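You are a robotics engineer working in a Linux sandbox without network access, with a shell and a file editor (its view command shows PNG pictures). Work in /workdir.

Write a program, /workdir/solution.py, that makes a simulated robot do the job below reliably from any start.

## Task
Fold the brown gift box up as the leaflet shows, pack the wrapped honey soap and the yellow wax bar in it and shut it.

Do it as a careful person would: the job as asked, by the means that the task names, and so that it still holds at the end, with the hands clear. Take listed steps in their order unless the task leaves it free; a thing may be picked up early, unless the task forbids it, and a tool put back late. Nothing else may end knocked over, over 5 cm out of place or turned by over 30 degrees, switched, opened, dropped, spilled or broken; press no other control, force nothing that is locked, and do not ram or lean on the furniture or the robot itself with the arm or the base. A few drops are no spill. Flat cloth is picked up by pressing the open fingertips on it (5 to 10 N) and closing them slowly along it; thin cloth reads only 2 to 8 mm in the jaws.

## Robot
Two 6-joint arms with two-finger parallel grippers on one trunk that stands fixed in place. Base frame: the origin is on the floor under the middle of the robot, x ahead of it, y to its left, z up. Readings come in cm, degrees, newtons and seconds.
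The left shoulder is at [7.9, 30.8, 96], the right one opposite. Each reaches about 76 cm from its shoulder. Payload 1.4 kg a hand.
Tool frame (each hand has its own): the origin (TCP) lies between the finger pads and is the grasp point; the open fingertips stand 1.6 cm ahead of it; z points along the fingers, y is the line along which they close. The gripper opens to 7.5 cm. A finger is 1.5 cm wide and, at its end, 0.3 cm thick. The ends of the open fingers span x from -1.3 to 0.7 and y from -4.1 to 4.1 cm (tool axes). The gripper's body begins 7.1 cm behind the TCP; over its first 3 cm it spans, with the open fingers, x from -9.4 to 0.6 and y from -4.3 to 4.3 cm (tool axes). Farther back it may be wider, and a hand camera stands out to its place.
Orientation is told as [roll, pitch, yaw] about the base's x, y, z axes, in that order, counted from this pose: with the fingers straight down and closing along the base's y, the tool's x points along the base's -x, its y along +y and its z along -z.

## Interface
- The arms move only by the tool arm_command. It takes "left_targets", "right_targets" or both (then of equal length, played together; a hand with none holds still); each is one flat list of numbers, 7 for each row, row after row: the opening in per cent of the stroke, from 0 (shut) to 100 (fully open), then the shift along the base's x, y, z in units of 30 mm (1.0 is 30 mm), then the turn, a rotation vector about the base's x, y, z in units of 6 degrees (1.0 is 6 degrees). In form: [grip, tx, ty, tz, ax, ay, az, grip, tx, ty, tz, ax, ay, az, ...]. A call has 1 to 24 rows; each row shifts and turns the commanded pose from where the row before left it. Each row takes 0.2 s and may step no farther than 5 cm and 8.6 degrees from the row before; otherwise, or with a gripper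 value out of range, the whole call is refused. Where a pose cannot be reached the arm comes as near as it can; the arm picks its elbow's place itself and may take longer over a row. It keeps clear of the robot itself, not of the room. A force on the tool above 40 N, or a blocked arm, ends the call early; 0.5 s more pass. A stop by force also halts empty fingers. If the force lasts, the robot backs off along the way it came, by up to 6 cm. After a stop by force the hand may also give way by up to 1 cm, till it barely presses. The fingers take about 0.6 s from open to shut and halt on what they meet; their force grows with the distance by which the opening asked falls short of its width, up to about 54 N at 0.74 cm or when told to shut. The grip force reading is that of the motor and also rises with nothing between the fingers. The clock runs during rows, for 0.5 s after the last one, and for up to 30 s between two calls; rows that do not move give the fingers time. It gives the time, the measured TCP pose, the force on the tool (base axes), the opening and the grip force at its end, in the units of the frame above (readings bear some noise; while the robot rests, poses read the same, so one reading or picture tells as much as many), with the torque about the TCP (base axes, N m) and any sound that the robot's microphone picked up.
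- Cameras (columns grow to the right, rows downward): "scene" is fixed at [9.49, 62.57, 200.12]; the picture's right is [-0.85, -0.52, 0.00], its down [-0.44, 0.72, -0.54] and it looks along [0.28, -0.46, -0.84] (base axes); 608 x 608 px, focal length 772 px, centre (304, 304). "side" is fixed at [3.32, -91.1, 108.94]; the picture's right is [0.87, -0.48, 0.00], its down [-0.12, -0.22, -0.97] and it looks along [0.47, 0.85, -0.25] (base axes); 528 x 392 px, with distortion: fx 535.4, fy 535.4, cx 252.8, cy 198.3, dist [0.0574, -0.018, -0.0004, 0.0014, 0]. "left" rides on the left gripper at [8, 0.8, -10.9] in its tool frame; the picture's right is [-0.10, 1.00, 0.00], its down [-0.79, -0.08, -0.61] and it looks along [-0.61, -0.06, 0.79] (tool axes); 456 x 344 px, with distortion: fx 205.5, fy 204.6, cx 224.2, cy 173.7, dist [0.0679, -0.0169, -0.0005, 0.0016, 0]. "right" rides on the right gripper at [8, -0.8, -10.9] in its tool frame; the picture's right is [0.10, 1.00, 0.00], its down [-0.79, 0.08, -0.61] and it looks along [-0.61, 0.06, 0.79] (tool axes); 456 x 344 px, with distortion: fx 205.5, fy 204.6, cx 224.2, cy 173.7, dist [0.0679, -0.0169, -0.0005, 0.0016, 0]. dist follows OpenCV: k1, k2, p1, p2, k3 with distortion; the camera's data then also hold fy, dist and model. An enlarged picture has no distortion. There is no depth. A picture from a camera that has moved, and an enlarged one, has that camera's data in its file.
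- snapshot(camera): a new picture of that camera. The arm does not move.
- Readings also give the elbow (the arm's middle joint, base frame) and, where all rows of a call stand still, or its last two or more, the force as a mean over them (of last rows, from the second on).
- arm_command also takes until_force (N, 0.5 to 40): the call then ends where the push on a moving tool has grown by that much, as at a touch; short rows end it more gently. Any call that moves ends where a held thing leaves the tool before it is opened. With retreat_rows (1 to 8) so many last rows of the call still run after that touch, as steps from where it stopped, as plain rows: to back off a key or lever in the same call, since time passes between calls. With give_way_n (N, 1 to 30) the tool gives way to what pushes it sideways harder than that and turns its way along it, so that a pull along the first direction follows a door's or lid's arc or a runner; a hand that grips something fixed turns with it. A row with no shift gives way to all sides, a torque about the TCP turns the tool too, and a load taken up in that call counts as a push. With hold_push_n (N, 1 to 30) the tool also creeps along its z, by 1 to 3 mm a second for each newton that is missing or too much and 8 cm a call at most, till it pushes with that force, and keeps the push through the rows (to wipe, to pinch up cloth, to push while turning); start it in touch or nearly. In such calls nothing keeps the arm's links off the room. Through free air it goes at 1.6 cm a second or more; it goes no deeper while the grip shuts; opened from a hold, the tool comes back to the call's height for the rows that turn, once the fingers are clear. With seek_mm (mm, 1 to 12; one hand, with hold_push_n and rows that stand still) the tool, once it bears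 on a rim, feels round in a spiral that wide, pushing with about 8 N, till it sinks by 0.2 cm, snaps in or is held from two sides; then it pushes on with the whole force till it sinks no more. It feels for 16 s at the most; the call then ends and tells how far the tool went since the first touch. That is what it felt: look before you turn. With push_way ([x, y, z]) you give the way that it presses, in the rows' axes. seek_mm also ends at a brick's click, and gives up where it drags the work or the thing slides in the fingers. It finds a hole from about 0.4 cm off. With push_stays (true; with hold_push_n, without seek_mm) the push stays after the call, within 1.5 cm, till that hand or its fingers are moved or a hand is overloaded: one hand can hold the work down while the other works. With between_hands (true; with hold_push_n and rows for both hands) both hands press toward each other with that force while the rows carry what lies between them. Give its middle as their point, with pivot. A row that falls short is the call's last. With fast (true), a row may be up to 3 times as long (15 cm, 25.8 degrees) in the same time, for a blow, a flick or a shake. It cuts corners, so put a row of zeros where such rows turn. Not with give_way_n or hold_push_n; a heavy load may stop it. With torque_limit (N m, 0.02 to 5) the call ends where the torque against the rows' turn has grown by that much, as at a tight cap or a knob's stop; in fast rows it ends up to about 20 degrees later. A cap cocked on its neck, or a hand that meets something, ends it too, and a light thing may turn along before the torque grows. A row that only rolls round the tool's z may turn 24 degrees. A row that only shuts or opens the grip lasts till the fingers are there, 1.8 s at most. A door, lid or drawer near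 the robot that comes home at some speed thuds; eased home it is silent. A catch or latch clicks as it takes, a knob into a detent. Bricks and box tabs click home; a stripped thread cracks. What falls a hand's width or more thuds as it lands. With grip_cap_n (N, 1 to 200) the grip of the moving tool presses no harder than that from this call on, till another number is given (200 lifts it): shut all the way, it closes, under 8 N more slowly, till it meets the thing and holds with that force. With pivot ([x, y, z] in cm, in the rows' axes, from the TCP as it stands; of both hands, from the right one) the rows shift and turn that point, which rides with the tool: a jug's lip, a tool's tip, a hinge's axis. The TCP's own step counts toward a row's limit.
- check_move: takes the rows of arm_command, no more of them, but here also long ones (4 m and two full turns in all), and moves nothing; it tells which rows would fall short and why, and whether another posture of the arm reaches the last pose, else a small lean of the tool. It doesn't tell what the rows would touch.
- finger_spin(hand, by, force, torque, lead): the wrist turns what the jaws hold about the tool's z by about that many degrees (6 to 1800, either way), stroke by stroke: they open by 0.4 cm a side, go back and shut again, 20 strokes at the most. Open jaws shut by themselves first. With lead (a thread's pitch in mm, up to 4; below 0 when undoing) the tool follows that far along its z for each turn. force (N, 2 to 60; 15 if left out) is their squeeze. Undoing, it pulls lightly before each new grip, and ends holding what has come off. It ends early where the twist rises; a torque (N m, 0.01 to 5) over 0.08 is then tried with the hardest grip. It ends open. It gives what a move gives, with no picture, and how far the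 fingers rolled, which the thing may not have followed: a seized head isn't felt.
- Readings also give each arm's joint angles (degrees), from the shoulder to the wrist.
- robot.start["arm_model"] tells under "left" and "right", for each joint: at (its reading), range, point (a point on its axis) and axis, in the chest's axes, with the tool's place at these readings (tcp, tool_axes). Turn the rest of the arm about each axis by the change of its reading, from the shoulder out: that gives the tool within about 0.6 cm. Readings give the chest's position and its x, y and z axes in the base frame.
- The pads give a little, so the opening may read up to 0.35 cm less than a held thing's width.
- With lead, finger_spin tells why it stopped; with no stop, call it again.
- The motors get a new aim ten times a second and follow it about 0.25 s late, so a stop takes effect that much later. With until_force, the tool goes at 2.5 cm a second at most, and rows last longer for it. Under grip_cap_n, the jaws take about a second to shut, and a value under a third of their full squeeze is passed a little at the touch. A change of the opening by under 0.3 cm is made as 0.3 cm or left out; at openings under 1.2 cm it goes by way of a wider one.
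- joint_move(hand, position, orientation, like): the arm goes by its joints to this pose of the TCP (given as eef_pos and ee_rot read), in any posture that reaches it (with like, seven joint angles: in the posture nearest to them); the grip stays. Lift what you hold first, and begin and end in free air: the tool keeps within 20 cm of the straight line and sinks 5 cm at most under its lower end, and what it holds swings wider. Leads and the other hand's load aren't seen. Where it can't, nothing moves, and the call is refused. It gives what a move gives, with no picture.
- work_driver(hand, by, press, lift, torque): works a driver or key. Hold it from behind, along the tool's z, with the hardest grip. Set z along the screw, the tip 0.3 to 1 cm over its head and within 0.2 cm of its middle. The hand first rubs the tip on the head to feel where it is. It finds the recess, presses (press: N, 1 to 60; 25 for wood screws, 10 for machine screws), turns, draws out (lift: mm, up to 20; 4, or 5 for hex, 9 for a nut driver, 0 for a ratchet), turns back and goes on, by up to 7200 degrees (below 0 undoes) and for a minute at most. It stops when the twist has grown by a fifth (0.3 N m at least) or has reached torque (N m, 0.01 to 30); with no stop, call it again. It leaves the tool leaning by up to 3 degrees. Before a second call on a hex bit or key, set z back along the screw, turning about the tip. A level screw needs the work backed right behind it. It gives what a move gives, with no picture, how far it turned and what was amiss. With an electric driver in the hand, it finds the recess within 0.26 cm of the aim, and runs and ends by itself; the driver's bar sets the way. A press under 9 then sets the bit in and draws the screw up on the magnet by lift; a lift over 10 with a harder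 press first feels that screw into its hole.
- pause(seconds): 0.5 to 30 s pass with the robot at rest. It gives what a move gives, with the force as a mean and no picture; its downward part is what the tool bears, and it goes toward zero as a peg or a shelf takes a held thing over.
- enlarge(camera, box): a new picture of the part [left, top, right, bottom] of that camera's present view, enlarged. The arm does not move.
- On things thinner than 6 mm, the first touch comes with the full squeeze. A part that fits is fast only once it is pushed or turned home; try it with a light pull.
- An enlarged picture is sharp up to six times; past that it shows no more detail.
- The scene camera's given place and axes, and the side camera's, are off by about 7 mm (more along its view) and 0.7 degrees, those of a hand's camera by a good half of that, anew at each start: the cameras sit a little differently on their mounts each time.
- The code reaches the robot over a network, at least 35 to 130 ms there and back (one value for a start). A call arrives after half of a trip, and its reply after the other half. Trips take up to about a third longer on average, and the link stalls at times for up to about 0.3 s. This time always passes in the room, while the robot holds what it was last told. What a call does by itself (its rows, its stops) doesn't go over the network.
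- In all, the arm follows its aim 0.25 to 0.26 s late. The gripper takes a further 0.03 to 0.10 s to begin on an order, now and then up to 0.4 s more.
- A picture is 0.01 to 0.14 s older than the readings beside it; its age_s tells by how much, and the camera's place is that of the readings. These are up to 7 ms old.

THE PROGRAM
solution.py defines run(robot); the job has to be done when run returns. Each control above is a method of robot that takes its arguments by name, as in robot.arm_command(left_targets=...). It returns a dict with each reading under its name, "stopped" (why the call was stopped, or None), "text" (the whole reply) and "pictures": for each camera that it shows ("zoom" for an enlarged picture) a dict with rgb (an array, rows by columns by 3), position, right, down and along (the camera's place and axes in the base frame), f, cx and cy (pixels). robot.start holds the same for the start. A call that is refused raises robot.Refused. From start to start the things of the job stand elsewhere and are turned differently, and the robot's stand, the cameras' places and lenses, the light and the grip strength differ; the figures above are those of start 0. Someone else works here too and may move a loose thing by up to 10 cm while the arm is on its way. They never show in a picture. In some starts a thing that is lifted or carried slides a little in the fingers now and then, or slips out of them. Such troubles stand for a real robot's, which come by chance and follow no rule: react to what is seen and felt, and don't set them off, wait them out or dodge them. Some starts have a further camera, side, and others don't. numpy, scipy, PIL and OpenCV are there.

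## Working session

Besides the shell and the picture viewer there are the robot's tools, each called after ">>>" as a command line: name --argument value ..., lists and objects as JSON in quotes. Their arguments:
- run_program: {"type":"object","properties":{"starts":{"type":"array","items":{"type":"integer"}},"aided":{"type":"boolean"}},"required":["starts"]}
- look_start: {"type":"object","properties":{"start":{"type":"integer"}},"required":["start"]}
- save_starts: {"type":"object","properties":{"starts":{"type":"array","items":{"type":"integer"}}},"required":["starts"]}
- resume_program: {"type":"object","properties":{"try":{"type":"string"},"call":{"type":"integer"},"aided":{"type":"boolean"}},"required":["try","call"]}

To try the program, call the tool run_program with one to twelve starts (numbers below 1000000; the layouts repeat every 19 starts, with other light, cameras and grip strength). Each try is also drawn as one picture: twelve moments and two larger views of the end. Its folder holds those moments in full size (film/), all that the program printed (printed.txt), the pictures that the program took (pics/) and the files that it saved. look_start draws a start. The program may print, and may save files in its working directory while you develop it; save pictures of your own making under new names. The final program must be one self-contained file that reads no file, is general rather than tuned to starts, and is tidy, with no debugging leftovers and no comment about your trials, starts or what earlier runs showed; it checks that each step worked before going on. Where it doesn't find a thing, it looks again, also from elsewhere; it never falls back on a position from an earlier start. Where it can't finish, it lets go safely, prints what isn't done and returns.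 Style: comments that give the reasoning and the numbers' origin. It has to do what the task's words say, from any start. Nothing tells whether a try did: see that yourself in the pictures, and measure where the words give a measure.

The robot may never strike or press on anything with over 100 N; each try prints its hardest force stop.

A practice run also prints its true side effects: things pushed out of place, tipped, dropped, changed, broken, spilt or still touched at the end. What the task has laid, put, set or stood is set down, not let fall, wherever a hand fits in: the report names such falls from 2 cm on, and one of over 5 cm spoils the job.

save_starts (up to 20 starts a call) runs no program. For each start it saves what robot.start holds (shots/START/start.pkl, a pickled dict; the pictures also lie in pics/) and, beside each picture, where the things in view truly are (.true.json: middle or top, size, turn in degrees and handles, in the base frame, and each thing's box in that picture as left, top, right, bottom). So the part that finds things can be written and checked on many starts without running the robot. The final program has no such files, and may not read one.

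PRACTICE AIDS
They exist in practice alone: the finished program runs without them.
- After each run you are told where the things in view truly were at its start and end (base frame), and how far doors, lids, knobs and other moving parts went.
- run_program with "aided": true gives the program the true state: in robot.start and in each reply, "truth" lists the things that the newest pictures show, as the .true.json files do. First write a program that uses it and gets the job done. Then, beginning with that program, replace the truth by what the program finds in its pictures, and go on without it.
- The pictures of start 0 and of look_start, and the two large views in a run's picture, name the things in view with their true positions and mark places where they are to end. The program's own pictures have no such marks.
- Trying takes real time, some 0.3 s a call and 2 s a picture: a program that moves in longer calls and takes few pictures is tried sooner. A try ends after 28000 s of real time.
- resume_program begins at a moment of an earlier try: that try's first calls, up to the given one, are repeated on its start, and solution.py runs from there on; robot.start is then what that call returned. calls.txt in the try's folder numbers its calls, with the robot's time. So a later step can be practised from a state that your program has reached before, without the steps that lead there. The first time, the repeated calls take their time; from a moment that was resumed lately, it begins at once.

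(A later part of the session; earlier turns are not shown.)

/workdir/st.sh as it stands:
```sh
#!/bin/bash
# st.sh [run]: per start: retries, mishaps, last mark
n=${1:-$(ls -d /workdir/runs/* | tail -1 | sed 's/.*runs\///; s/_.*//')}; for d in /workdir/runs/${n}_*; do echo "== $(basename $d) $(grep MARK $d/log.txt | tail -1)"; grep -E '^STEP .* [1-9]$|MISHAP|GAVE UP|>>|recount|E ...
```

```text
truly, parts that move: brown gift box right front ear turns from 90 (shut) to 0 (open) degrees: -0 at the start, -5.7 to 147.2 on the way, 89.5 at the end; brown gift box left inner wall turns from 90 (shut) to 0 (open) degrees: 0 at the start, 0 to 105.8 on the way, 98.4 at the end; brown gift box left lid wing turns from 90 (shut) to 0 (open) degrees: 0 at the start, -0.1 to 166.5 on the way, 99.7 at the end; brown gift box left back ear turns from 90 (shut) to 0 (open) degrees: 0 at the start, -22.9 to 141.6 on the way, 89.5 at the end; brown gift box left wall top turns from 90 (shut) to 0 (open) degrees: 0 at the start, -0.1 to 98.6 on the way, 80.9 at the end; brown gift box left outer wall turns from 90 (shut) to 0 (open) degrees: -0 at the start, -0.6 to 90.4 on the way, 89.6 at the end; brown gift box front wall turns from 90 (shut) to 0 (open) degrees: 0 at the start, 0 to 137.7 on the way, 89.2 at the end; brown gift box right wall top turns from 90 (shut) to 0 (open) degrees: 0 at the start, -0.1 to 99.2 on the way, 82.5 at the end
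Trying to lock the left side: the inner wall is not between the fingers.
The box is folded, packed and shut.

start 305: the program ran to its end; ended at 1146 s after 675 calls; force stops 1, the hardest at 40 N; side effects: none; picture: runs/089_start305/film.png
truly, at the start (base frame, cm): brown gift box middle [35.6, -8.9, 74.1], turned -98.0 degrees; wrapped honey soap middle [48.4, 18.2, 75.0], turned 131.0 degrees; brown gift box inside top [36.0, -9.0, 74.3], turned -98.0 degrees; yellow wax bar middle [48.1, -35.0, 74.8], turned -161.0 degrees; brown gift box right inner wall middle [33.0, -28.2, 74.1], turned to 0.0 degrees (shut 90.0, open 0.0); brown gift box right wall top middle [33.4, -24.8, 74.1], turned to 0.0 degrees (shut 90.0, open 0.0); brown gift box left inner wall middle [38.2, 10.3, 74.1], turned to 0.0 degrees (shut 90.0, open 0.0); brown gift box right outer wall middle [33.9, -21.3, 74.1], turned to -0.0 degrees (shut 90.0, open 0.0); brown gift box left wall top middle [37.7, 6.9, 74.1], turned to 0.0 degrees (shut 90.0, open 0.0); brown gift box right back ear middle [42.4, -21.3, 74.1], turned to 0.0 degrees (shut 90.0, open 0.0)
truly, at the end (base frame, cm): brown gift box middle [36.1, 0.0, 74.1], turned -90.0 degrees; wrapped honey soap middle [36.6, 2.8, 75.3], turned 179.0 degrees; brown gift box inside top [36.5, 0.0, 74.3], turned -90.0 degrees; yellow wax bar middle [36.3, -3.4, 75.1], turned 180.0 degrees; brown gift box left wall top middle [36.2, 9.0, 80.5], turned to 80.7 degrees (shut 90.0, open 0.0); brown gift box right wall top middle [36.1, -9.0, 80.5], turned to 80.9 degrees (shut 90.0, open 0.0); brown gift box left outer wall middle [36.2, 9.3, 77.3], turned to 89.6 degrees (shut 90.0, open 0.0);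 brown gift box left front ear middle [33.1, 9.0, 77.2], turned to 89.5 degrees (shut 90.0, open 0.0); brown gift box left inner wall middle [36.2, 8.6, 77.5], turned to 98.6 degrees (shut 90.0, open 0.0); brown gift box right outer wall middle [36.1, -9.4, 77.3], turned to 89.6 degrees (shut 90.0, open 0.0); brown gift box left back ear middle [39.1, 9.0, 77.1], turned to 89.5 degrees (shut 90.0, open 0.0); brown gift box left lid wing middle [36.3, 7.8, 77.9], turned to 99.8 degrees (shut 90.0, open 0.0); brown gift box right inner wall middle [36.1, -8.7, 77.5], turned to 98.4 degrees (shut 90.0, open 0.0); brown gift box right back ear middle [39.1, -9.0, 77.1], turned to 89.5 degrees (shut 90.0, open 0.0); brown gift box right lid wing middle [36.2, -7.7, 77.9], turned to 101.7 degrees (shut 90.0, open 0.0); brown gift box lid middle [36.2, 0.0, 80.2], turned to 91.4 degrees (shut 90.0, open 0.0)
truly, parts that move: brown gift box right inner wall turns from 90 (shut) to 0 (open) degrees: 0 at the start, 0 to 110.1 on the way, 98.4 at the end; brown gift box right wall top turns from 90 (shut) to 0 (open) degrees: 0 at the start, -0.2 to 98.6 on the way, 80.9 at the end; brown gift box left inner wall turns from 90 (shut) to 0 (open) degrees: 0 at the start, 0 to 110.9 on the way, 98.6 at the end; brown gift box right outer wall turns from 90 (shut) to 0 (open) degrees: -0 at the start, -0.1 to 90.4 on the way, 89.6 at the end; brown gift box left wall top turns from 90 (shut) to 0 (open) degrees: 0 at the start, 0 to 99.3 on the way, 80.7 at the end; brown gift box right back ear turns from 90 (shut) to 0 (open) degrees: 0 at the start, -23 to 142.6 on the way, 89.5 at the end; brown gift box left outer wall turns from 90 (shut) to 0 (open) degrees: -0 at the start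, -0 to 90.4 on the way, 89.6 at the end; brown gift box left front ear turns from 90 (shut) to 0 (open) degrees: -0 at the start, -8.3 to 148.4 on the way, 89.5 at the end
Trying to fold the back wall: the move was stopped: stopped in row 9 (right hand): the force on the tool passed its limit at 40 N (the readings are from after the stop); the commanded pose is now the measured one.
The box is folded, packed and shut.

start 306: the program ran to its end; ended at 1133 s after 670 calls; force stops 0; side effects: none; picture: runs/089_start306/film.png
truly, at the start (base frame, cm): brown gift box middle [37.4, -2.8, 74.1], turned -103.0 degrees; wrapped honey soap middle [39.5, 24.8, 75.0], turned -9.0 degrees; brown gift box inside top [37.8, -2.9, 74.3], turned -103.0 degrees; yellow wax bar middle [48.8, -34.9, 74.8], turned 13.0 degrees; brown gift box right front ear middle [26.7, -12.0, 74.1], turned to -0.0 degrees (shut 90.0, open 0.0); brown gift box right outer wall middle [34.7, -15.0, 74.1], turned to -0.0 degrees (shut 90.0, open 0.0); brown gift box right wall top middle [33.9, -18.4, 74.1], turned to 0.0 degrees (shut 90.0, open 0.0); brown gift box right inner wall middle [33.2, -21.7, 74.1], turned to 0.0 degrees (shut 90.0, open 0.0); brown gift box left front ear middle [31.7, 10.2, 74.1], turned to -0.0 degrees (shut 90.0, open 0.0); brown gift box right back ear middle [43.1, -15.7, 74.1], turned to 0.0 degrees (shut 90.0, open 0.0); brown gift box front wall middle [29.1, -0.9, 74.1], turned to 0.0 degrees (shut 90.0, open 0.0); brown gift box left outer wall middle [40.2, 9.4, 74.1], turned to -0.0 degrees (shut 90.0, open 0.0); brown gift box left wall top middle [40.9, 12.8, 74.1], turned to 0.0 degrees (shut 90.0, open 0.0); brown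 gift box back wall middle [45.8, -4.7, 74.1], turned to -0.0 degrees (shut 90.0, open 0.0); brown gift box left inner wall middle [41.7, 16.2, 74.1], turned to 0.0 degrees (shut 90.0, open 0.0); brown gift box right lid wing middle [51.7, -16.8, 74.1], turned to 0.0 degrees (shut 90.0, open 0.0)
truly, at the end (base frame, cm): brown gift box middle [37.4, 0.6, 74.1], turned -91.0 degrees; wrapped honey soap middle [38.0, 3.5, 75.3], turned -2.0 degrees; brown gift box inside top [37.8, 0.6, 74.3], turned -91.0 degrees; yellow wax bar middle [38.3, -2.8, 75.1], turned -1.0 degrees; brown gift box left wall top middle [37.5, 9.6, 80.5], turned to 82.2 degrees (shut 90.0, open 0.0); brown gift box right wall top middle [37.3, -8.4, 80.5], turned to 83.2 degrees (shut 90.0, open 0.0); brown gift box left outer wall middle [37.5, 9.9, 77.3], turned to 89.6 degrees (shut 90.0, open 0.0); brown gift box left front ear middle [34.4, 9.6, 77.2], turned to 89.5 degrees (shut 90.0, open 0.0); brown gift box left inner wall middle [37.5, 9.2, 77.4], turned to 97.1 degrees (shut 90.0, open 0.0); brown gift box left back ear middle [40.4, 9.6, 77.1], turned to 89.5 degrees (shut 90.0, open 0.0); brown gift box right outer wall middle [37.3, -8.8, 77.3], turned to 89.6 degrees (shut 90.0, open 0.0); brown gift box left lid wing middle [37.6, 8.3, 78.0], turned to 102.0 degrees (shut 90.0, open 0.0); brown gift box right front ear middle [34.2, -8.4, 77.2], turned to 89.5 degrees (shut 90.0, open 0.0); brown gift box right inner wall middle [37.3, -8.1, 77.4], turned to 96.1 degrees (shut 90.0, open 0.0); brown gift box right back ear middle [40.2, -8.5, 77.1], turned to 89.5 degrees (shut 90.0, open 0.0); brown gift box right lid wing middle [37.4, -7.1, 78.0], turned to 102.8 degrees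 (shut 90.0, open 0.0)
truly, parts that move: brown gift box right front ear turns from 90 (shut) to 0 (open) degrees: -0 at the start, -11.3 to 149.8 on the way, 89.5 at the end; brown gift box right outer wall turns from 90 (shut) to 0 (open) degrees: -0 at the start, -0.1 to 90.4 on the way, 89.6 at the end; brown gift box right wall top turns from 90 (shut) to 0 (open) degrees: 0 at the start, -0.2 to 99.1 on the way, 83.2 at the end; brown gift box right inner wall turns from 90 (shut) to 0 (open) degrees: 0 at the start, -0.1 to 110.8 on the way, 96.1 at the end; brown gift box left front ear turns from 90 (shut) to 0 (open) degrees: -0 at the start, -11.3 to 146.6 on the way, 89.5 at the end; brown gift box right back ear turns from 90 (shut) to 0 (open) degrees: 0 at the start, -24.4 to 141.2 on the way, 89.5 at the end; brown gift box front wall turns from 90 (shut) to 0 (open) degrees: 0 at the start, 0 to 140.4 on the way, 89.3 at the end; brown gift box left outer wall turns from 90 (shut) to 0 (open) degrees: -0 at the start, -0 to 90.4 on the way, 89.6 at the end
The box is folded, packed and shut.

start 307: the program ran to its end; ended at 1105 s after 656 calls; force stops 0; side effects: none; picture: runs/089_start307/film.png
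truly, at the start (base frame, cm): brown gift box middle [45.7, -14.7, 74.1], turned -32.0 degrees; wrapped honey soap middle [59.3, 33.1, 75.0], turned 125.0 degrees; brown gift box inside top [45.9, -14.3, 74.3], turned -32.0 degrees; yellow wax bar middle [59.4, -39.1, 74.8], turned 84.0 degrees; brown gift box front wall middle [41.2, -21.9, 74.1], turned to 0.0 degrees (shut 90.0, open 0.0); brown gift box left front ear middle [31.6, -15.8, 74.1], turned to -0.0 degrees (shut 90.0, open 0.0); brown gift box right front ear middle [50.9, -27.8, 74.1], turned to -0.0 degrees (shut 90.0, open 0.0)
truly, at the end (base frame, cm): brown gift box middle [38.2, 0.6, 74.1], turned -89.0 degrees; wrapped honey soap middle [38.9, 3.4, 75.3], turned -180.0 degrees; brown gift box inside top [38.6, 0.6, 74.3], turned -89.0 degrees; yellow wax bar middle [39.1, -2.7, 75.1], turned 1.0 degrees; brown gift box left wall top middle [37.9, 9.6, 80.5], turned to 85.1 degrees (shut 90.0, open 0.0); brown gift box right wall top middle [38.4, -8.5, 80.5], turned to 83.2 degrees (shut 90.0, open 0.0); brown gift box left outer wall middle [37.9, 9.9, 77.3], turned to 89.6 degrees (shut 90.0, open 0.0); brown gift box left front ear middle [34.9, 9.5, 77.2], turned to 89.5 degrees (shut 90.0, open 0.0); brown gift box left inner wall middle [38.0, 9.2, 77.4], turned to 94.2 degrees (shut 90.0, open 0.0); brown gift box left back ear middle [40.9, 9.6, 77.1], turned to 89.5 degrees (shut 90.0, open 0.0); brown gift box right outer wall middle [38.4, -8.8, 77.3], turned to 89.6 degrees (shut 90.0, open 0.0); brown gift box right front ear middle [35.3, -8.5, 77.2], turned to 89.5 degrees (shut 90.0, open 0.0); brown gift box left lid wing middle [38.1, 8.3, 77.9], turned to 101.7 degrees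 (shut 90.0, open 0.0); brown gift box right inner wall middle [38.4, -8.1, 77.4], turned to 96.1 degrees (shut 90.0, open 0.0); brown gift box right back ear middle [41.3, -8.4, 77.1], turned to 89.5 degrees (shut 90.0, open 0.0); brown gift box right lid wing middle [38.5, -7.2, 77.9], turned to 101.6 degrees (shut 90.0, open 0.0)
truly, parts that move: brown gift box front wall turns from 90 (shut) to 0 (open) degrees: 0 at the start, 0 to 138.2 on the way, 89.2 at the end; brown gift box left front ear turns from 90 (shut) to 0 (open) degrees: -0 at the start, -6.7 to 145.9 on the way, 89.5 at the end; brown gift box right front ear turns from 90 (shut) to 0 (open) degrees: -0 at the start, -6.7 to 147.7 on the way, 89.5 at the end; brown gift box left lid wing turns from 90 (shut) to 0 (open) degrees: 0 at the start, -0.1 to 170.4 on the way, 101.7 at the end; brown gift box left back ear turns from 90 (shut) to 0 (open) degrees: 0 at the start, -17.5 to 140.5 on the way, 89.5 at the end; brown gift box tuck flap turns from 90 (shut) to 0 (open) degrees: -0 at the start, -0 to 115.2 on the way, 88.2 at the end; brown gift box right outer wall turns from 90 (shut) to 0 (open) degrees: -0 at the start, -0 to 90.4 on the way, 89.6 at the end; brown gift box right wall top turns from 90 (shut) to 0 (open) degrees: 0 at the start, -0.5 to 98.3 on the way, 83.2 at the end
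The box is folded, packed and shut.

start 308: the program ran to its end; ended at 1076 s after 652 calls; force stops 0; side effects: none; picture: runs/089_start308/film.png
truly, at the start (base frame, cm): brown gift box middle [31.4, -1.7, 74.1], turned -27.0 degrees; wrapped honey soap middle [25.0, 23.5, 75.0], turned 52.0 degrees; brown gift box inside top [31.6, -1.3, 74.3], turned -27.0 degrees; yellow wax bar middle [23.0, -34.6, 74.8], turned 115.0 degrees; brown gift box back wall middle [35.2, 6.0, 74.1], turned to -0.0 degrees (shut 90.0, open 0.0); brown gift box left back ear middle [25.0, 10.9, 74.1], turned to 0.0 degrees (shut 90.0, open 0.0); brown gift box right front ear middle [37.8, -14.3, 74.1], turned to -0.0 degrees (shut 90.0, open 0.0); brown gift box left lid wing middle [29.6, 18.2, 74.1], turned to 0.0 degrees (shut 90.0, open 0.0); brown gift box lid middle [39.0, 13.5, 74.1], turned to -0.0 degrees (shut 90.0, open 0.0); brown gift box front wall middle [27.6, -9.3, 74.1], turned to 0.0 degrees (shut 90.0, open 0.0); brown gift box left outer wall middle [20.2, 3.9, 74.1], turned to -0.0 degrees (shut 90.0, open 0.0); brown gift box tuck flap middle [42.6, 20.7, 74.1], turned to -0.0 degrees (shut 90.0, open 0.0); brown gift box right outer wall middle [42.6, -7.3, 74.1], turned to -0.0 degrees (shut 90.0, open 0.0); brown gift box left wall top middle [17.1, 5.5, 74.1], turned to -0.0 degrees (shut 90.0, open 0.0); brown gift box right wall top middle [45.7, -8.8, 74.1], turned to 0.0 degrees (shut 90.0, open 0.0); brown gift box right lid wing middle [48.4, 8.8, 74.1], turned to 0.0 degrees (shut 90.0, open 0.0)
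truly, at the end (base frame, cm): brown gift box middle [35.8, 1.1, 74.1], turned -90.0 degrees; wrapped honey soap middle [36.3, 3.7, 75.3], turned 1.0 degrees; brown gift box inside top [36.2, 1.1, 74.3], turned -90.0 degrees; yellow wax bar middle [36.6, -2.5, 75.1], turned -179.0 degrees; brown gift box left wall top middle [35.8, 10.1, 80.5], turned to 83.0 degrees (shut 90.0, open 0.0); brown gift box left outer wall middle [35.8, 10.5, 77.3], turned to 89.6 degrees (shut 90.0, open 0.0); brown gift box right wall top middle [35.8, -7.9, 80.5], turned to 83.1 degrees (shut 90.0, open 0.0); brown gift box left front ear middle [32.8, 10.1, 77.2], turned to 89.5 degrees (shut 90.0, open 0.0); brown gift box left inner wall middle [35.8, 9.8, 77.4], turned to 96.3 degrees (shut 90.0, open 0.0); brown gift box left back ear middle [38.8, 10.1, 77.1], turned to 89.5 degrees (shut 90.0, open 0.0); brown gift box left lid wing middle [36.0, 8.9, 77.9], turned to 99.8 degrees (shut 90.0, open 0.0); brown gift box right outer wall middle [35.8, -8.2, 77.3], turned to 89.6 degrees (shut 90.0, open 0.0); brown gift box right front ear middle [32.8, -7.9, 77.2], turned to 89.5 degrees (shut 90.0, open 0.0); brown gift box right inner wall middle [35.8, -7.5, 77.4], turned to 96.2 degrees (shut 90.0, open 0.0); brown gift box right back ear middle [38.8, -7.9, 77.1], turned to 89.5 degrees (shut 90.0, open 0.0); brown gift box right lid wing middle [35.9, -6.6, 78.0], turned to 101.9 degrees (shut 90.0, open 0.0)
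truly, parts that move: brown gift box back wall turns from 90 (shut) to 0 (open) degrees: -0 at the start, -0 to 145.7 on the way, 91.1 at the end; brown gift box left back ear turns from 90 (shut) to 0 (open) degrees: 0 at the start, -25.9 to 142.8 on the way, 89.5 at the end; brown gift box right front ear turns from 90 (shut) to 0 (open) degrees: -0 at the start, -10 to 149.7 on the way, 89.5 at the end; brown gift box left lid wing turns from 90 (shut) to 0 (open) degrees: 0 at the start, 0 to 166.5 on the way, 99.8 at the end; brown gift box lid turns from 90 (shut) to 0 (open) degrees: -0 at the start, -4.8 to 91.4 on the way, 91.4 at the end; brown gift box front wall turns from 90 (shut) to 0 (open) degrees: 0 at the start, 0 to 139.8 on the way, 89.3 at the end; brown gift box left outer wall turns from 90 (shut) to 0 (open) degrees: -0 at the start, -0 to 90.4 on the way, 89.6 at the end; brown gift box tuck flap turns from 90 (shut) to 0 (open) degrees: -0 at the start, -0 to 115.2 on the way, 88.1 at the end
The box is folded, packed and shut.

start 309: the program ran to its end; ended at 1159 s after 671 calls; force stops 0; side effects: none; picture: runs/089_start309/film.png
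truly, at the start (base frame, cm): brown gift box middle [55.5, 0.4, 74.1], turned 64.0 degrees; wrapped honey soap middle [54.9, 22.2, 75.0], turned 21.0 degrees; brown gift box inside top [55.1, 0.5, 74.3], turned 64.0 degrees; yellow wax bar middle [42.7, -31.6, 74.8], turned 129.0 degrees; brown gift box left lid wing middle [35.6, -1.7, 74.1], turned to 0.0 degrees (shut 90.0, open 0.0); brown gift box left back ear middle [42.9, -6.2, 74.1], turned to 0.0 degrees (shut 90.0, open 0.0); brown gift box tuck flap middle [33.0, 11.3, 74.1], turned to -0.0 degrees (shut 90.0, open 0.0); brown gift box left inner wall middle [47.0, -17.1, 74.1], turned to 0.0 degrees (shut 90.0, open 0.0); brown gift box lid middle [40.2, 7.8, 74.1], turned to -0.0 degrees (shut 90.0, open 0.0); brown gift box left wall top middle [48.5, -14.0, 74.1], turned to 0.0 degrees (shut 90.0, open 0.0); brown gift box left outer wall middle [50.0, -10.9, 74.1], turned to -0.0 degrees (shut 90.0, open 0.0); brown gift box back wall middle [47.8, 4.1, 74.1], turned to -0.0 degrees (shut 90.0, open 0.0); brown gift box left front ear middle [58.1, -13.5, 74.1], turned to -0.0 degrees (shut 90.0, open 0.0); brown gift box right lid wing middle [44.8, 17.2, 74.1], turned to 0.0 degrees (shut 90.0, open 0.0)
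truly, at the end (base frame, cm): brown gift box middle [36.9, 1.2, 74.1], turned -89.0 degrees; wrapped honey soap middle [37.2, 3.8, 75.3], turned 0.0 degrees; brown gift box inside top [37.3, 1.2, 74.3], turned -89.0 degrees; yellow wax bar middle [37.8, -2.3, 75.1], turned -179.0 degrees; brown gift box left wall top middle [36.8, 10.2, 80.5], turned to 83.5 degrees (shut 90.0, open 0.0); brown gift box right wall top middle [37.1, -7.8, 80.5], turned to 81.9 degrees (shut 90.0, open 0.0); brown gift box left outer wall middle [36.7, 10.5, 77.3], turned to 89.6 degrees (shut 90.0, open 0.0); brown gift box left front ear middle [33.7, 10.1, 77.2], turned to 89.5 degrees (shut 90.0, open 0.0); brown gift box left inner wall middle [36.8, 9.8, 77.4], turned to 95.8 degrees (shut 90.0, open 0.0); brown gift box left back ear middle [39.7, 10.2, 77.1], turned to 89.5 degrees (shut 90.0, open 0.0); brown gift box right outer wall middle [37.1, -8.2, 77.3], turned to 89.6 degrees (shut 90.0, open 0.0); brown gift box right front ear middle [34.1, -7.9, 77.2], turned to 89.5 degrees (shut 90.0, open 0.0); brown gift box left lid wing middle [36.9, 9.0, 77.9], turned to 100.6 degrees (shut 90.0, open 0.0); brown gift box right inner wall middle [37.1, -7.5, 77.4], turned to 97.3 degrees (shut 90.0, open 0.0); brown gift box right back ear middle [40.1, -7.8, 77.1], turned to 89.5 degrees (shut 90.0, open 0.0); brown gift box right lid wing middle [37.2, -6.6, 77.9], turned to 100.3 degrees (shut 90.0, open 0.0)
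truly, parts that move: brown gift box left lid wing turns from 90 (shut) to 0 (open) degrees: 0 at the start, 0 to 168.4 on the way, 100.6 at the end; brown gift box left back ear turns from 90 (shut) to 0 (open) degrees: 0 at the start, -21.7 to 142.1 on the way, 89.5 at the end; brown gift box tuck flap turns from 90 (shut) to 0 (open) degrees: -0 at the start, -0 to 115.3 on the way, 88.2 at the end; brown gift box left inner wall turns from 90 (shut) to 0 (open) degrees: 0 at the start, -0.1 to 100.2 on the way, 95.8 at the end; brown gift box lid turns from 90 (shut) to 0 (open) degrees: -0 at the start, -4.9 to 91.4 on the way, 91.4 at the end; brown gift box left wall top turns from 90 (shut) to 0 (open) degrees: 0 at the start, -0.3 to 99.1 on the way, 83.5 at the end; brown gift box left outer wall turns from 90 (shut) to 0 (open) degrees: -0 at the start, -0.5 to 90.4 on the way, 89.6 at the end; brown gift box back wall turns from 90 (shut) to 0 (open) degrees: -0 at the start, -0 to 144.2 on the way, 91.2 at the end
The box is folded, packed and shut.

start 310: the program ran to its end; ended at 1149 s after 688 calls; force stops 0; side effects: none; picture: runs/089_start310/film.png
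truly, at the start (base frame, cm): brown gift box middle [39.5, 9.1, 74.1], turned -88.0 degrees; wrapped honey soap middle [51.4, 29.1, 75.0], turned -164.0 degrees; brown gift box inside top [39.9, 9.1, 74.3], turned -88.0 degrees; yellow wax bar middle [60.0, -10.8, 74.8], turned -43.0 degrees; brown gift box left inner wall middle [38.9, 28.5, 74.1], turned to 0.0 degrees (shut 90.0, open 0.0); brown gift box left wall top middle [39.0, 25.1, 74.1], turned to 0.0 degrees (shut 90.0, open 0.0); brown gift box right inner wall middle [40.0, -10.3, 74.1], turned to 0.0 degrees (shut 90.0, open 0.0); brown gift box left front ear middle [30.7, 20.2, 74.1], turned to -0.0 degrees (shut 90.0, open 0.0); brown gift box left outer wall middle [39.1, 21.6, 74.1], turned to -0.0 degrees (shut 90.0, open 0.0); brown gift box right wall top middle [39.9, -6.9, 74.1], turned to 0.0 degrees (shut 90.0, open 0.0)
truly, at the end (base frame, cm): brown gift box middle [37.8, 0.5, 74.1], turned -89.0 degrees; wrapped honey soap middle [38.4, 3.0, 75.3], turned 179.0 degrees; brown gift box inside top [38.2, 0.5, 74.3], turned -89.0 degrees; yellow wax bar middle [38.2, -3.0, 75.1], turned 1.0 degrees; brown gift box left wall top middle [37.7, 9.5, 80.5], turned to 83.8 degrees (shut 90.0, open 0.0); brown gift box right wall top middle [37.9, -8.6, 80.5], turned to 83.1 degrees (shut 90.0, open 0.0); brown gift box left outer wall middle [37.7, 9.8, 77.3], turned to 89.6 degrees (shut 90.0, open 0.0); brown gift box left front ear middle [34.6, 9.4, 77.2], turned to 89.5 degrees (shut 90.0, open 0.0); brown gift box left inner wall middle [37.7, 9.1, 77.4], turned to 95.5 degrees (shut 90.0, open 0.0); brown gift box left back ear middle [40.6, 9.5, 77.1], turned to 89.5 degrees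 (shut 90.0, open 0.0); brown gift box right outer wall middle [37.9, -8.9, 77.3], turned to 89.6 degrees (shut 90.0, open 0.0); brown gift box left lid wing middle [37.8, 8.2, 77.9], turned to 101.2 degrees (shut 90.0, open 0.0); brown gift box right front ear middle [34.8, -8.6, 77.2], turned to 89.5 degrees (shut 90.0, open 0.0); brown gift box right inner wall middle [37.8, -8.2, 77.4], turned to 96.2 degrees (shut 90.0, open 0.0); brown gift box right back ear middle [40.8, -8.5, 77.1], turned to 89.5 degrees (shut 90.0, open 0.0); brown gift box right lid wing middle [38.0, -7.3, 77.9], turned to 101.1 degrees (shut 90.0, open 0.0)
truly, parts that move: brown gift box left inner wall turns from 90 (shut) to 0 (open) degrees: 0 at the start, -0.1 to 106.2 on the way, 95.5 at the end; brown gift box left wall top turns from 90 (shut) to 0 (open) degrees: 0 at the start, -0.1 to 99.4 on the way, 83.8 at the end; brown gift box right inner wall turns from 90 (shut) to 0 (open) degrees: 0 at the start, 0 to 109.3 on the way, 96.2 at the end; brown gift box left front ear turns from 90 (shut) to 0 (open) degrees: -0 at the start, -9.7 to 146.9 on the way, 89.5 at the end; brown gift box left outer wall turns from 90 (shut) to 0 (open) degrees: -0 at the start, -0.1 to 90.4 on the way, 89.6 at the end; brown gift box right wall top turns from 90 (shut) to 0 (open) degrees: 0 at the start, -0.1 to 99 on the way, 83.1 at the end; brown gift box left back ear turns from 90 (shut) to 0 (open) degrees: 0 at the start, -22.7 to 139.5 on the way, 89.5 at the end; brown gift box left lid wing turns from 90 (shut) to 0 (open) degrees: 0 at the start, -0.1 to 169.2 on the way, 101.2 at the end
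The box is folded, packed and shut.

start 311: the program ran to its end; ended at 1186 s after 731 calls; force stops 1, the hardest at 40 N; side effects: none; picture: runs/089_start311/film.png
truly, at the start (base frame, cm): brown gift box middle [45.3, 1.1, 74.1], turned -137.0 degrees; wrapped honey soap middle [45.3, 24.6, 75.0], turned 4.0 degrees; brown gift box inside top [45.6, 0.8, 74.3], turned -137.0 degrees; yellow wax bar middle [41.9, -31.4, 74.8], turned 127.0 degrees; brown gift box right inner wall middle [31.2, -12.2, 74.1], turned to 0.0 degrees (shut 90.0, open 0.0); brown gift box right wall top middle [33.7, -9.9, 74.1], turned to 0.0 degrees (shut 90.0, open 0.0); brown gift box right back ear middle [42.8, -12.8, 74.1], turned to 0.0 degrees (shut 90.0, open 0.0); brown gift box right outer wall middle [36.2, -7.5, 74.1], turned to -0.0 degrees (shut 90.0, open 0.0); brown gift box right lid wing middle [49.3, -18.4, 74.1], turned to 0.0 degrees (shut 90.0, open 0.0); brown gift box right front ear middle [31.3, -0.6, 74.1], turned to -0.0 degrees (shut 90.0, open 0.0); brown gift box back wall middle [51.2, -5.1, 74.1], turned to -0.0 degrees (shut 90.0, open 0.0); brown gift box lid middle [56.9, -11.2, 74.1], turned to -0.0 degrees (shut 90.0, open 0.0); brown gift box front wall middle [39.5, 7.3, 74.1], turned to 0.0 degrees (shut 90.0, open 0.0); brown gift box tuck flap middle [62.4, -17.0, 74.1], turned to -0.0 degrees (shut 90.0, open 0.0); brown gift box left back ear middle [59.4, 2.8, 74.1], turned to 0.0 degrees (shut 90.0, open 0.0); brown gift box left lid wing middle [64.6, -4.0, 74.1], turned to 0.0 degrees (shut 90.0, open 0.0)
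truly, at the end (base frame, cm): brown gift box middle [36.5, 0.5, 74.1], turned -90.0 degrees; wrapped honey soap middle [36.7, 3.3, 75.3], turned 0.0 degrees; brown gift box inside top [36.9, 0.6, 74.3], turned -90.0 degrees; yellow wax bar middle [37.2, -2.9, 75.1], turned -180.0 degrees; brown gift box left wall top middle [36.4, 9.6, 80.5], turned to 83.0 degrees (shut 90.0, open 0.0); brown gift box right wall top middle [36.6, -8.5, 80.5], turned to 83.0 degrees (shut 90.0, open 0.0); brown gift box left outer wall middle [36.4, 9.9, 77.3], turned to 89.6 degrees (shut 90.0, open 0.0); brown gift box left front ear middle [33.4, 9.5, 77.2], turned to 89.5 degrees (shut 90.0, open 0.0); brown gift box right outer wall middle [36.6, -8.8, 77.3], turned to 89.6 degrees (shut 90.0, open 0.0); brown gift box left inner wall middle [36.4, 9.2, 77.4], turned to 96.3 degrees (shut 90.0, open 0.0); brown gift box right front ear middle [33.5, -8.5, 77.2], turned to 89.5 degrees (shut 90.0, open 0.0); brown gift box left back ear middle [39.4, 9.6, 77.1], turned to 89.5 degrees (shut 90.0, open 0.0); brown gift box right inner wall middle [36.6, -8.1, 77.4], turned to 96.3 degrees (shut 90.0, open 0.0); brown gift box left lid wing middle [36.6, 8.3, 77.9], turned to 101.7 degrees (shut 90.0, open 0.0); brown gift box right back ear middle [39.5, -8.4, 77.1], turned to 89.5 degrees (shut 90.0, open 0.0); brown gift box right lid wing middle [36.7, -7.2, 77.9], turned to 101.5 degrees (shut 90.0, open 0.0)
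truly, parts that move: brown gift box right inner wall turns from 90 (shut) to 0 (open) degrees: 0 at the start, 0 to 111.1 on the way, 96.3 at the end; brown gift box right wall top turns from 90 (shut) to 0 (open) degrees: 0 at the start, -0.1 to 99.1 on the way, 83 at the end; brown gift box right back ear turns from 90 (shut) to 0 (open) degrees: 0 at the start, -21.4 to 142.3 on the way, 89.5 at the end; brown gift box right outer wall turns from 90 (shut) to 0 (open) degrees: -0 at the start, -0.6 to 90.4 on the way, 89.6 at the end; brown gift box right lid wing turns from 90 (shut) to 0 (open) degrees: 0 at the start, 0 to 170.4 on the way, 101.5 at the end; brown gift box right front ear turns from 90 (shut) to 0 (open) degrees: -0 at the start, -5.9 to 146.1 on the way, 89.5 at the end; brown gift box back wall turns from 90 (shut) to 0 (open) degrees: -0 at the start, -0 to 144.1 on the way, 91.2 at the end; brown gift box lid turns from 90 (shut) to 0 (open) degrees: -0 at the start, -5 to 91.4 on the way, 91.4 at the end
Trying to lay the blank out: the move was stopped: stopped in row 14 (right hand): the force on the tool passed its limit at 40 N (the readings are from after the stop); the commanded pose is now the measured one.
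The box is folded, packed and shut.
```

```bash
cd /workdir && ./st.sh
```

```text
== 089_start302 
MISHAP 173 the blank does not follow the fingers
STEP lay the blank out 1
MISHAP 255 the wax bar was not found
STEP lay the blank out 2
MISHAP 356 the wax bar was not found
STEP lay the blank out 3
MISHAP 436 the wax bar was not found
STEP lay the blank out 4
MISHAP 516 the wax bar was not found
STEP lay the blank out 5
MISHAP 596 the wax bar was not found
STEP lay the blank out 6
MISHAP 676 the wax bar was not found
GAVE UP lay the blank out
== 089_start303 MARK shut call 658 t 1130.00 cpu 79
STEP pack the soap and the wax bar 1
PEEK end 658 37.3 0.9 -90.0 0.0 Rwi=102 Lwi=98
== 089_start304 MARK shut call 714 t 1239.80 cpu 68
MISHAP 441 the inner wall is not between the fingers
STEP lock the left side 1
  >> 485 stopped in row 1 (left hand): the held thing left the tool; the commanded pose is now the measured one
  >> 494 left hand out of reach, approached as far as the arm can: row 6 (row 6: the arm would meet the robot's body; short by 0.6 cm and 1.0 degrees)
recount left -0.8 0.3 -0.7
recount right 0.1 0.1 0.3
STEP pack the soap and the wax bar 1
PEEK end 714 36.4 1.0 -88.0 0.0 Rwi=102 Lwi=100
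== 089_start305 MARK shut call 675 t 1145.40 cpu 59
  >> 190 stopped in row 9 (right hand): the force on the tool passed its limit at 40 N (the readings are from after the stop); the commanded pose is now the measured one
MISHAP 190 the move was stopped: stopped in row 9 (right hand): the force on the tool passed its limit at 40 N (the readings are from after the stop); the commanded pose 
recount left 0.0 -0.0 -0.0
recount right -0.4 -0.7 0.7
STEP fold the back wall 1
  >> 443 stopped in row 1 (left hand): the held thing left the tool; the commanded pose is now the measured one
recount left 0.2 0.1 0.1
recount right 0.2 0.2 0.1
STEP pack the soap and the wax bar 1
PEEK end 675 36.1 0.0 -90.0 0.0 lid=91 Rwi=102 Lin=99 Lwi=100
== 089_start306 MARK shut call 670 t 1133.00 cpu 59
  >> 374 stopped in row 1 (right hand): the held thing left the tool; the commanded pose is now the measured one
recount right 0.0 -0.0 0.2
recount left 0.2 0.1 0.3
STEP pack the soap and the wax bar 1
PEEK end 670 37.4 0.6 -91.0 0.0 Rwi=103 Lwi=102
== 089_start307 MARK shut call 656 t 1105.00 cpu 59
STEP pack the soap and the wax bar 1
PEEK end 656 38.2 0.6 -89.0 0.0 Rwi=102 Lto=85 Lin=94 Lwi=102
== 089_start308 MARK shut call 652 t 1075.60 cpu 59
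STEP pack the soap and the wax bar 1
PEEK end 652 35.8 1.1 -90.0 0.0 Rwi=102 Lwi=100
== 089_start309 MARK shut call 671 t 1158.70 cpu 66
STEP pack the soap and the wax bar 1
PEEK end 671 36.9 1.2 -89.0 0.0 Rwi=100 Lwi=101
== 089_start310 MARK shut call 688 t 1148.60 cpu 65
STEP pack the soap and the wax bar 1
PEEK end 688 37.8 0.5 -89.0 0.0 Rwi=101 Lwi=101
== 089_start311 MARK shut call 731 t 1186.00 cpu 73
  >> 110 stopped in row 14 (right hand): the force on the tool passed its limit at 40 N (the readings are from after the stop); the commanded pose is now the measured one
MISHAP 110 the move was stopped: stopped in row 14 (right hand): the force on the tool passed its limit at 40 N (the readings are from after the stop); the commanded pose
recount left 0.3 -0.6 0.2
recount right -0.1 -0.1 0.1
STEP lay the blank out 1
STEP pack the soap and the wax bar 1
  >> 700 stopped in row 4 (left hand): the held thing left the tool; the commanded pose is now the measured one
recount left -0.1 -0.1 0.2
recount right -0.1 -0.1 -0.1
PEEK end 731 36.5 0.5 -90.0 0.0 Rwi=102 Lwi=102
```

```bash
cd /workdir && sed -n 1,60p runs/089_start302/log.txt | cut -c1-150; echo; grep -B8 -A6 MISHAP runs/089_start311/log.txt | cut -c1-170; echo; grep -B8 -A8 MISHAP runs/089_start305/log.txt | cut -c1-170; echo;  grep -B12 -A28 MISHAP runs/089_start304/log.txt | cut -c1-170
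```

```text
STEP lay the blank out 0
fit1 c25 s q0.04/171 box 57.7 -21.8 7 (err 15.5 -16.4 163)
fit2 c25 l q0.13/209 box 38.4 -14.3 -44 (err -3.8 -8.9 112)
fit3 c25 l q0.90/156 box 42.2 -5.2 -153 (err 0.0 0.2 3)
fit5 c25 l q0.97/132 box 41.3 -5.3 -155 (err -0.9 0.1 1)
fit11 c25 l q0.00/0 box 41.2 -5.0 -155 (err -1.0 0.4 1)
tips left -2.5 -1.2 0.7 -1.2 7.65
fit13 c49 s q0.95/115 box 40.8 -5.9 -156 (err -1.4 -0.5 -0)
fit14 c49 r q0.83/172 box 41.4 -5.8 -156 (err -0.8 -0.4 -0)
fit16 c49 r q0.74/135 box 41.8 -5.6 -156 (err -0.4 -0.2 0)
fit17 c49 r q0.74/135 box 41.8 -5.6 -156 (err -0.4 -0.2 0)
fit18 c49 r q0.74/135 box 41.8 -5.6 -156 (err -0.4 -0.2 0)
fit22 c49 r q0.78/129 box 42.1 -5.5 -156 (err -0.1 -0.1 0)
fit23 c49 r q0.78/129 box 42.0 -5.4 -155 (err -0.2 0.0 1)
fit24 c49 r q0.78/129 box 42.0 -5.4 -155 (err -0.2 0.0 1)
tips right -1.4 -0.1 1.1 -0.0 2.95
bar31 c51 soap ssl q0.89 at 45.3 31.3 1.0 53 (err -0.2 0.3 0.0 0)
bar33 c51 wax  rrl q0.78 at 37.4 -38.4 0.8 15 (err 0.1 -0.2 0.0 0)
bar34 c51 wax  ssl q0.18 at 49.0 31.8 0.8 143 (err 11.7 70.0 0.0 -52)
bar35 c51 wax  ssr q0.36 at 45.5 31.2 0.8 46 (err 8.2 69.4 0.0 31)
bar36 c51 wax  rrl q0.20 at 40.8 -22.9 0.8 41 (err 3.5 15.3 0.0 26)
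bar37 c51 wax  rrr q0.37 at 37.0 -17.2 0.8 26 (err -0.3 21.0 0.0 11)
places 34.5 0.0 175.00 40.0 0.0
bar39 c54 soap l q0.89 at 45.3 31.0 1.0 53 (err -0.2 0.0 0.0 -0)
bar41 c71 soap l q0.91 at 42.4 39.0 1.0 -0 (err -0.1 0.3 0.0 -1)
fit42 c77 lrs q0.91/359 box 42.3 -5.5 -155 (err 0.1 -0.1 1)
stroke 49.1 6.8 49.8 7.6 56.4 -26.5 44.4 -26.1 to 38.9 -1.4 -176.77
fit43 c85 lrs q0.96/280 box 38.5 -1.8 -174 (err -0.0 -0.1 0)
stroke 48.8 7.7 47.9 7.4 45.2 -26.2 38.6 -25.4 to 36.1 -0.2 176.41
fit44 c93 lrs q0.94/263 box 34.8 -0.9 -179 (err 0.0 -0.1 -0)
stroke 46.0 7.5 48.9 7.4 39.1 -25.9 39.8 -25.5 to 37.2 -0.3 176.91
fit45 c101 lrs q0.95/279 box 36.8 -0.4 177 (err 0.0 -0.0 -0)
stroke 48.5 7.3 49.8 7.3 39.5 -25.6 40.0 -25.4 to 37.9 -0.1 175.66
fit46 c109 lrs q0.95/279 box 37.4 -0.2 177 (err 0.0 -0.0 -0)
stroke 49.2 7.4 50.0 7.3 39.9 -25.4 40.1 -25.3 to 38.1 -0.1 175.55
fit47 c117 lrs q0.93/276 box 37.6 -0.1 176 (err -0.1 -0.1 -0)
stroke 49.5 7.4 50.1 7.3 39.8 -25.3 40.1 -25.3 to 38.1 -0.0 175.23
fit48 c125 lrs q0.94/285 box 37.9 0.0 176 (err -0.0 -0.1 -0)
stroke 49.8 7.4 49.4 7.3 40.0 -25.2 39.3 -25.2 to 37.5 0.0 175.18
fit49 c133 lrs q0.95/275 box 36.2 -0.1 178 (err -0.0 0.0 -0)
stroke 47.8 7.8 49.5 7.4 39.2 -25.2 39.9 -25.3 to 37.7 -0.0 175.92
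fit50 c141 lrs q0.96/278 box 37.3 -0.1 177 (err 0.0 -0.0 -0)
stroke 49.1 7.5 50.0 7.3 39.8 -25.3 40.1 -25.3 to 38.0 -0.0 175.51
fit51 c149 lrs q0.96/282 box 37.8 -0.1 176 (err 0.0 -0.0 0)
stroke 49.6 7.5 49.4 7.3 40.2 -25.3 39.4 -25.3 to 37.5 -0.0 175.34
fit52 c157 lrs q0.96/278 box 37.1 -0.1 177 (err -0.0 -0.1 -0)
stroke 48.9 7.5 49.9 7.4 39.6 -25.3 40.0 -25.3 to 38.0 -0.0 175.55
fit53 c165 lrs q0.95/281 box 37.7 0.0 176 (err 0.0 0.0 -0)
stroke 49.6 7.5 50.1 7.3 39.9 -25.2 40.1 -25.2 to 38.2 0.0 175.30
fit54 c173 lrs q0.95/288 box 38.0 -0.0 175 (err 0.0 -0.0 0)
MISHAP 173 the blank does not follow the fingers
PEEK mishap 176 38.0 0.0 175.0 0.0 
STEP lay the blank out 1
fit55 c207 s q0.14/248 box 64.7 -0.9 -161 (err 26.7 -0.9 24)
tips left -1.1 -0.4 0.6 -0.1 2.65
fit67 c231 s q0.78/100 box 38.0 0.1 175 (err -0.0 0.1 0)
fit68 c231 s q0.80/99 box 37.9 -0.0 176 (err -0.1 -0.0 1)
fit69 c231 s q0.80/99 box 37.9 -0.0 176 (err -0.1 -0.0 1)
tips right -0.4 -0.1 0.7 -0.1 1.15
fit81 c233 s q0.79/100 box 38.0 0.0 176 (err -0.0 0.0 1)

bar43 c71 soap l q0.92 at 40.1 39.2 1.0 1 (err 1.1 0.3 0.0 0)
bar45 c76 wax  r q1.00 at 42.2 -31.9 0.8 127 (err 0.3 -0.5 0.0 -0)
bar47 c93 wax  r q0.81 at 40.7 -39.0 0.8 0 (err 0.9 -0.6 0.0 0)
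fit48 c98 lrs q0.93/703 box 46.1 0.8 -137 (err 0.8 -0.3 -0)
stroke 36.6 3.6 32.6 7.3 60.2 -20.2 44.5 -24.1 to 40.1 0.9 -161.04
fit49 c106 lrs q0.92/350 box 40.4 0.9 -155 (err 0.8 -0.3 -0)
stroke 32.3 6.6 30.4 8.8 47.1 -23.5 30.8 -24.7 to 35.3 0.2 178.94
  >> 110 stopped in row 14 (right hand): the force on the tool passed its limit at 40 N (the readings are from after the stop); the commanded pose is now the measured one
MISHAP 110 the move was stopped: stopped in row 14 (right hand): the force on the tool passed its limit at 40 N (the readings are from after the stop); the commanded pose
PEEK mishap 113 35.3 1.0 -171.0 0.0 
recount left 0.3 -0.6 0.2
recount right -0.1 -0.1 0.1
STEP lay the blank out 1
fit50 c144 s q0.88/184 box 35.9 0.7 -171 (err 0.6 -0.3 -0)
tips left -0.7 -0.2 0.4 -0.3 1.09

tips right -0.7 -0.2 0.5 -1.0 2.44
fit66 c172 s q0.75/12 box 33.1 -0.6 175 (err 0.2 0.3 0)
MARK A call 172 t 200.90 cpu 12
STEP fold the back wall 0
tuck gap 7.03
fit67 c184 lrs q0.92/392 box 33.0 -0.7 175 (err 0.1 0.3 0) tuck=9[10]
tuck gap 6.85
  >> 190 stopped in row 9 (right hand): the force on the tool passed its limit at 40 N (the readings are from after the stop); the commanded pose is now the measured one
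MISHAP 190 the move was stopped: stopped in row 9 (right hand): the force on the tool passed its limit at 40 N (the readings are from after the stop); the commanded pose 
PEEK mishap 193 32.9 -0.7 175.0 0.0 tuck=18
recount left 0.0 -0.0 -0.0
recount right -0.4 -0.7 0.7
fit68 c204 lrs q0.94/311 box 33.0 -0.5 175 (err 0.1 0.2 0) front=-0[0] back=-0[-0] tuck=17[18]
STEP fold the back wall 1
fit69 c218 lrs q0.96/211 box 33.1 -0.4 175 (err 0.2 0.3 0) back=69[69] tuck=17[26]
  lag 220 r 0.1 5.3 5.1 | 0.1 0.5 -1.1
  lag 221 r 0.0 3.3 4.6 | 0.1 -0.5 0.8

seat 0.94 9.70 -0.1 -0.1 1.1
fit89 c391 lrs q0.92/677 box 37.7 1.0 -90 (err 0.8 -0.3 0) front=88 back=87 Rbaea=84[90]
fit90 c394 lrs q0.93/669 box 37.7 0.9 -90 (err 0.8 -0.4 0) front=88 back=87
MARK right call 394 t 715.00 cpu 42
STEP lock the left side 0
fit91 c408 lrs q0.92/387 box 37.9 0.5 -90 (err 0.8 -0.4 -0 tilt 1) Lou=3[4]
fit92 c415 lrs q0.87/442 box 37.9 0.6 -90 (err 0.8 -0.3 0 tilt 1) Lou=37
PEEK die 428 37.1 0.9 -90.0 0.0 front=90 Rfrea=90 Rbaea=90 Rou=90 Rto=82 Rin=98 Lfrea=90 Lbaea=90 Lou=90 Lto=99 Lin=61
die gap 1.65
die gap 1.29
die gap 1.33
die gap 1.29
MISHAP 441 the inner wall is not between the fingers
PEEK mishap 444 37.1 0.9 -90.0 0.0 front=90 Rfrea=90 Rbaea=90 Rou=90 Rto=82 Rin=98 Lfrea=89 Lbaea=89 Lou=89 Lto=75 Lin=88
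fit93 c456 lrs q0.90/606 box 39.6 1.5 -104 (err 0.8 -0.4 0) Lou=51[50] Lto=14[45] Lin=101[59]
STEP lock the left side 1
fit94 c471 lrs q0.88/366 box 37.8 0.3 -89 (err 0.9 -0.4 1 tilt 1) Lto=9 Lin=105[59]
  lag 474 l -12.0 -3.0 4.7 | -0.7 -0.3 -0.4
  lag 475 l -10.9 -3.0 5.1 | -0.4 -0.4 -0.4
  lag 476 l -9.9 -3.0 5.3 | 0.4 -1.5 -0.5
  lag 477 l -9.7 -3.0 5.3 | -0.6 -0.7 -0.3
  lag 481 l -7.3 -3.0 2.9 | -0.4 -0.6 -0.3
PEEK die 484 37.5 -0.2 -93.0 0.0 front=91 Rfrea=90 Rbaea=90 Rou=90 Rto=82 Rin=97 Lfrea=89 Lbaea=89 Lou=89 Lto=77 Lin=86
  >> 485 stopped in row 1 (left hand): the held thing left the tool; the commanded pose is now the measured one
die gap 0.88
  >> 494 left hand out of reach, approached as far as the arm can: row 6 (row 6: the arm would meet the robot's body; short by 0.6 cm and 1.0 degrees)
  >> 495 heard: click, click
seat 0.94 9.10 -0.0 0.2 0.3
recount left -0.8 0.3 -0.7
recount right 0.1 0.1 0.3
fit95 c506 lrs q0.94/704 box 38.1 0.2 -89 (err 0.8 -0.4 -0) Lbaea=79[90] Lou=97[90] Lto=61[80] Lin=116[99]
fit96 c509 lrs q0.94/679 box 38.0 0.2 -89 (err 0.7 -0.4 -0) front=88 back=88
MARK tray call 509 t 869.40 cpu 50
STEP pack the soap and the wax bar 0
bar98 c512 soap l q0.83 at 40.3 39.0 1.0 1 (err 0.8 -0.0 0.0 2)
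fit99 c524 lrs q0.88/429 box 38.0 0.2 -89 (err 0.7 -0.4 -0)
fit100 c539 lrs q0.94/505 box 38.1 0.3 -89 (err 0.8 -0.3 0)
bar102 c541 soap lr q0.96 at 38.9 2.9 1.3 -1 (err 1.1 -0.4 0.0 -1)
fit103 c544 lrs q0.94/678 box 38.0 0.3 -89 (err 0.7 -0.3 0)
STEP pack the soap and the wax bar 1
bar105 c547 wax  r q1.00 at 55.7 -44.1 0.8 21 (err 0.6 -0.8 0.0 1)
```

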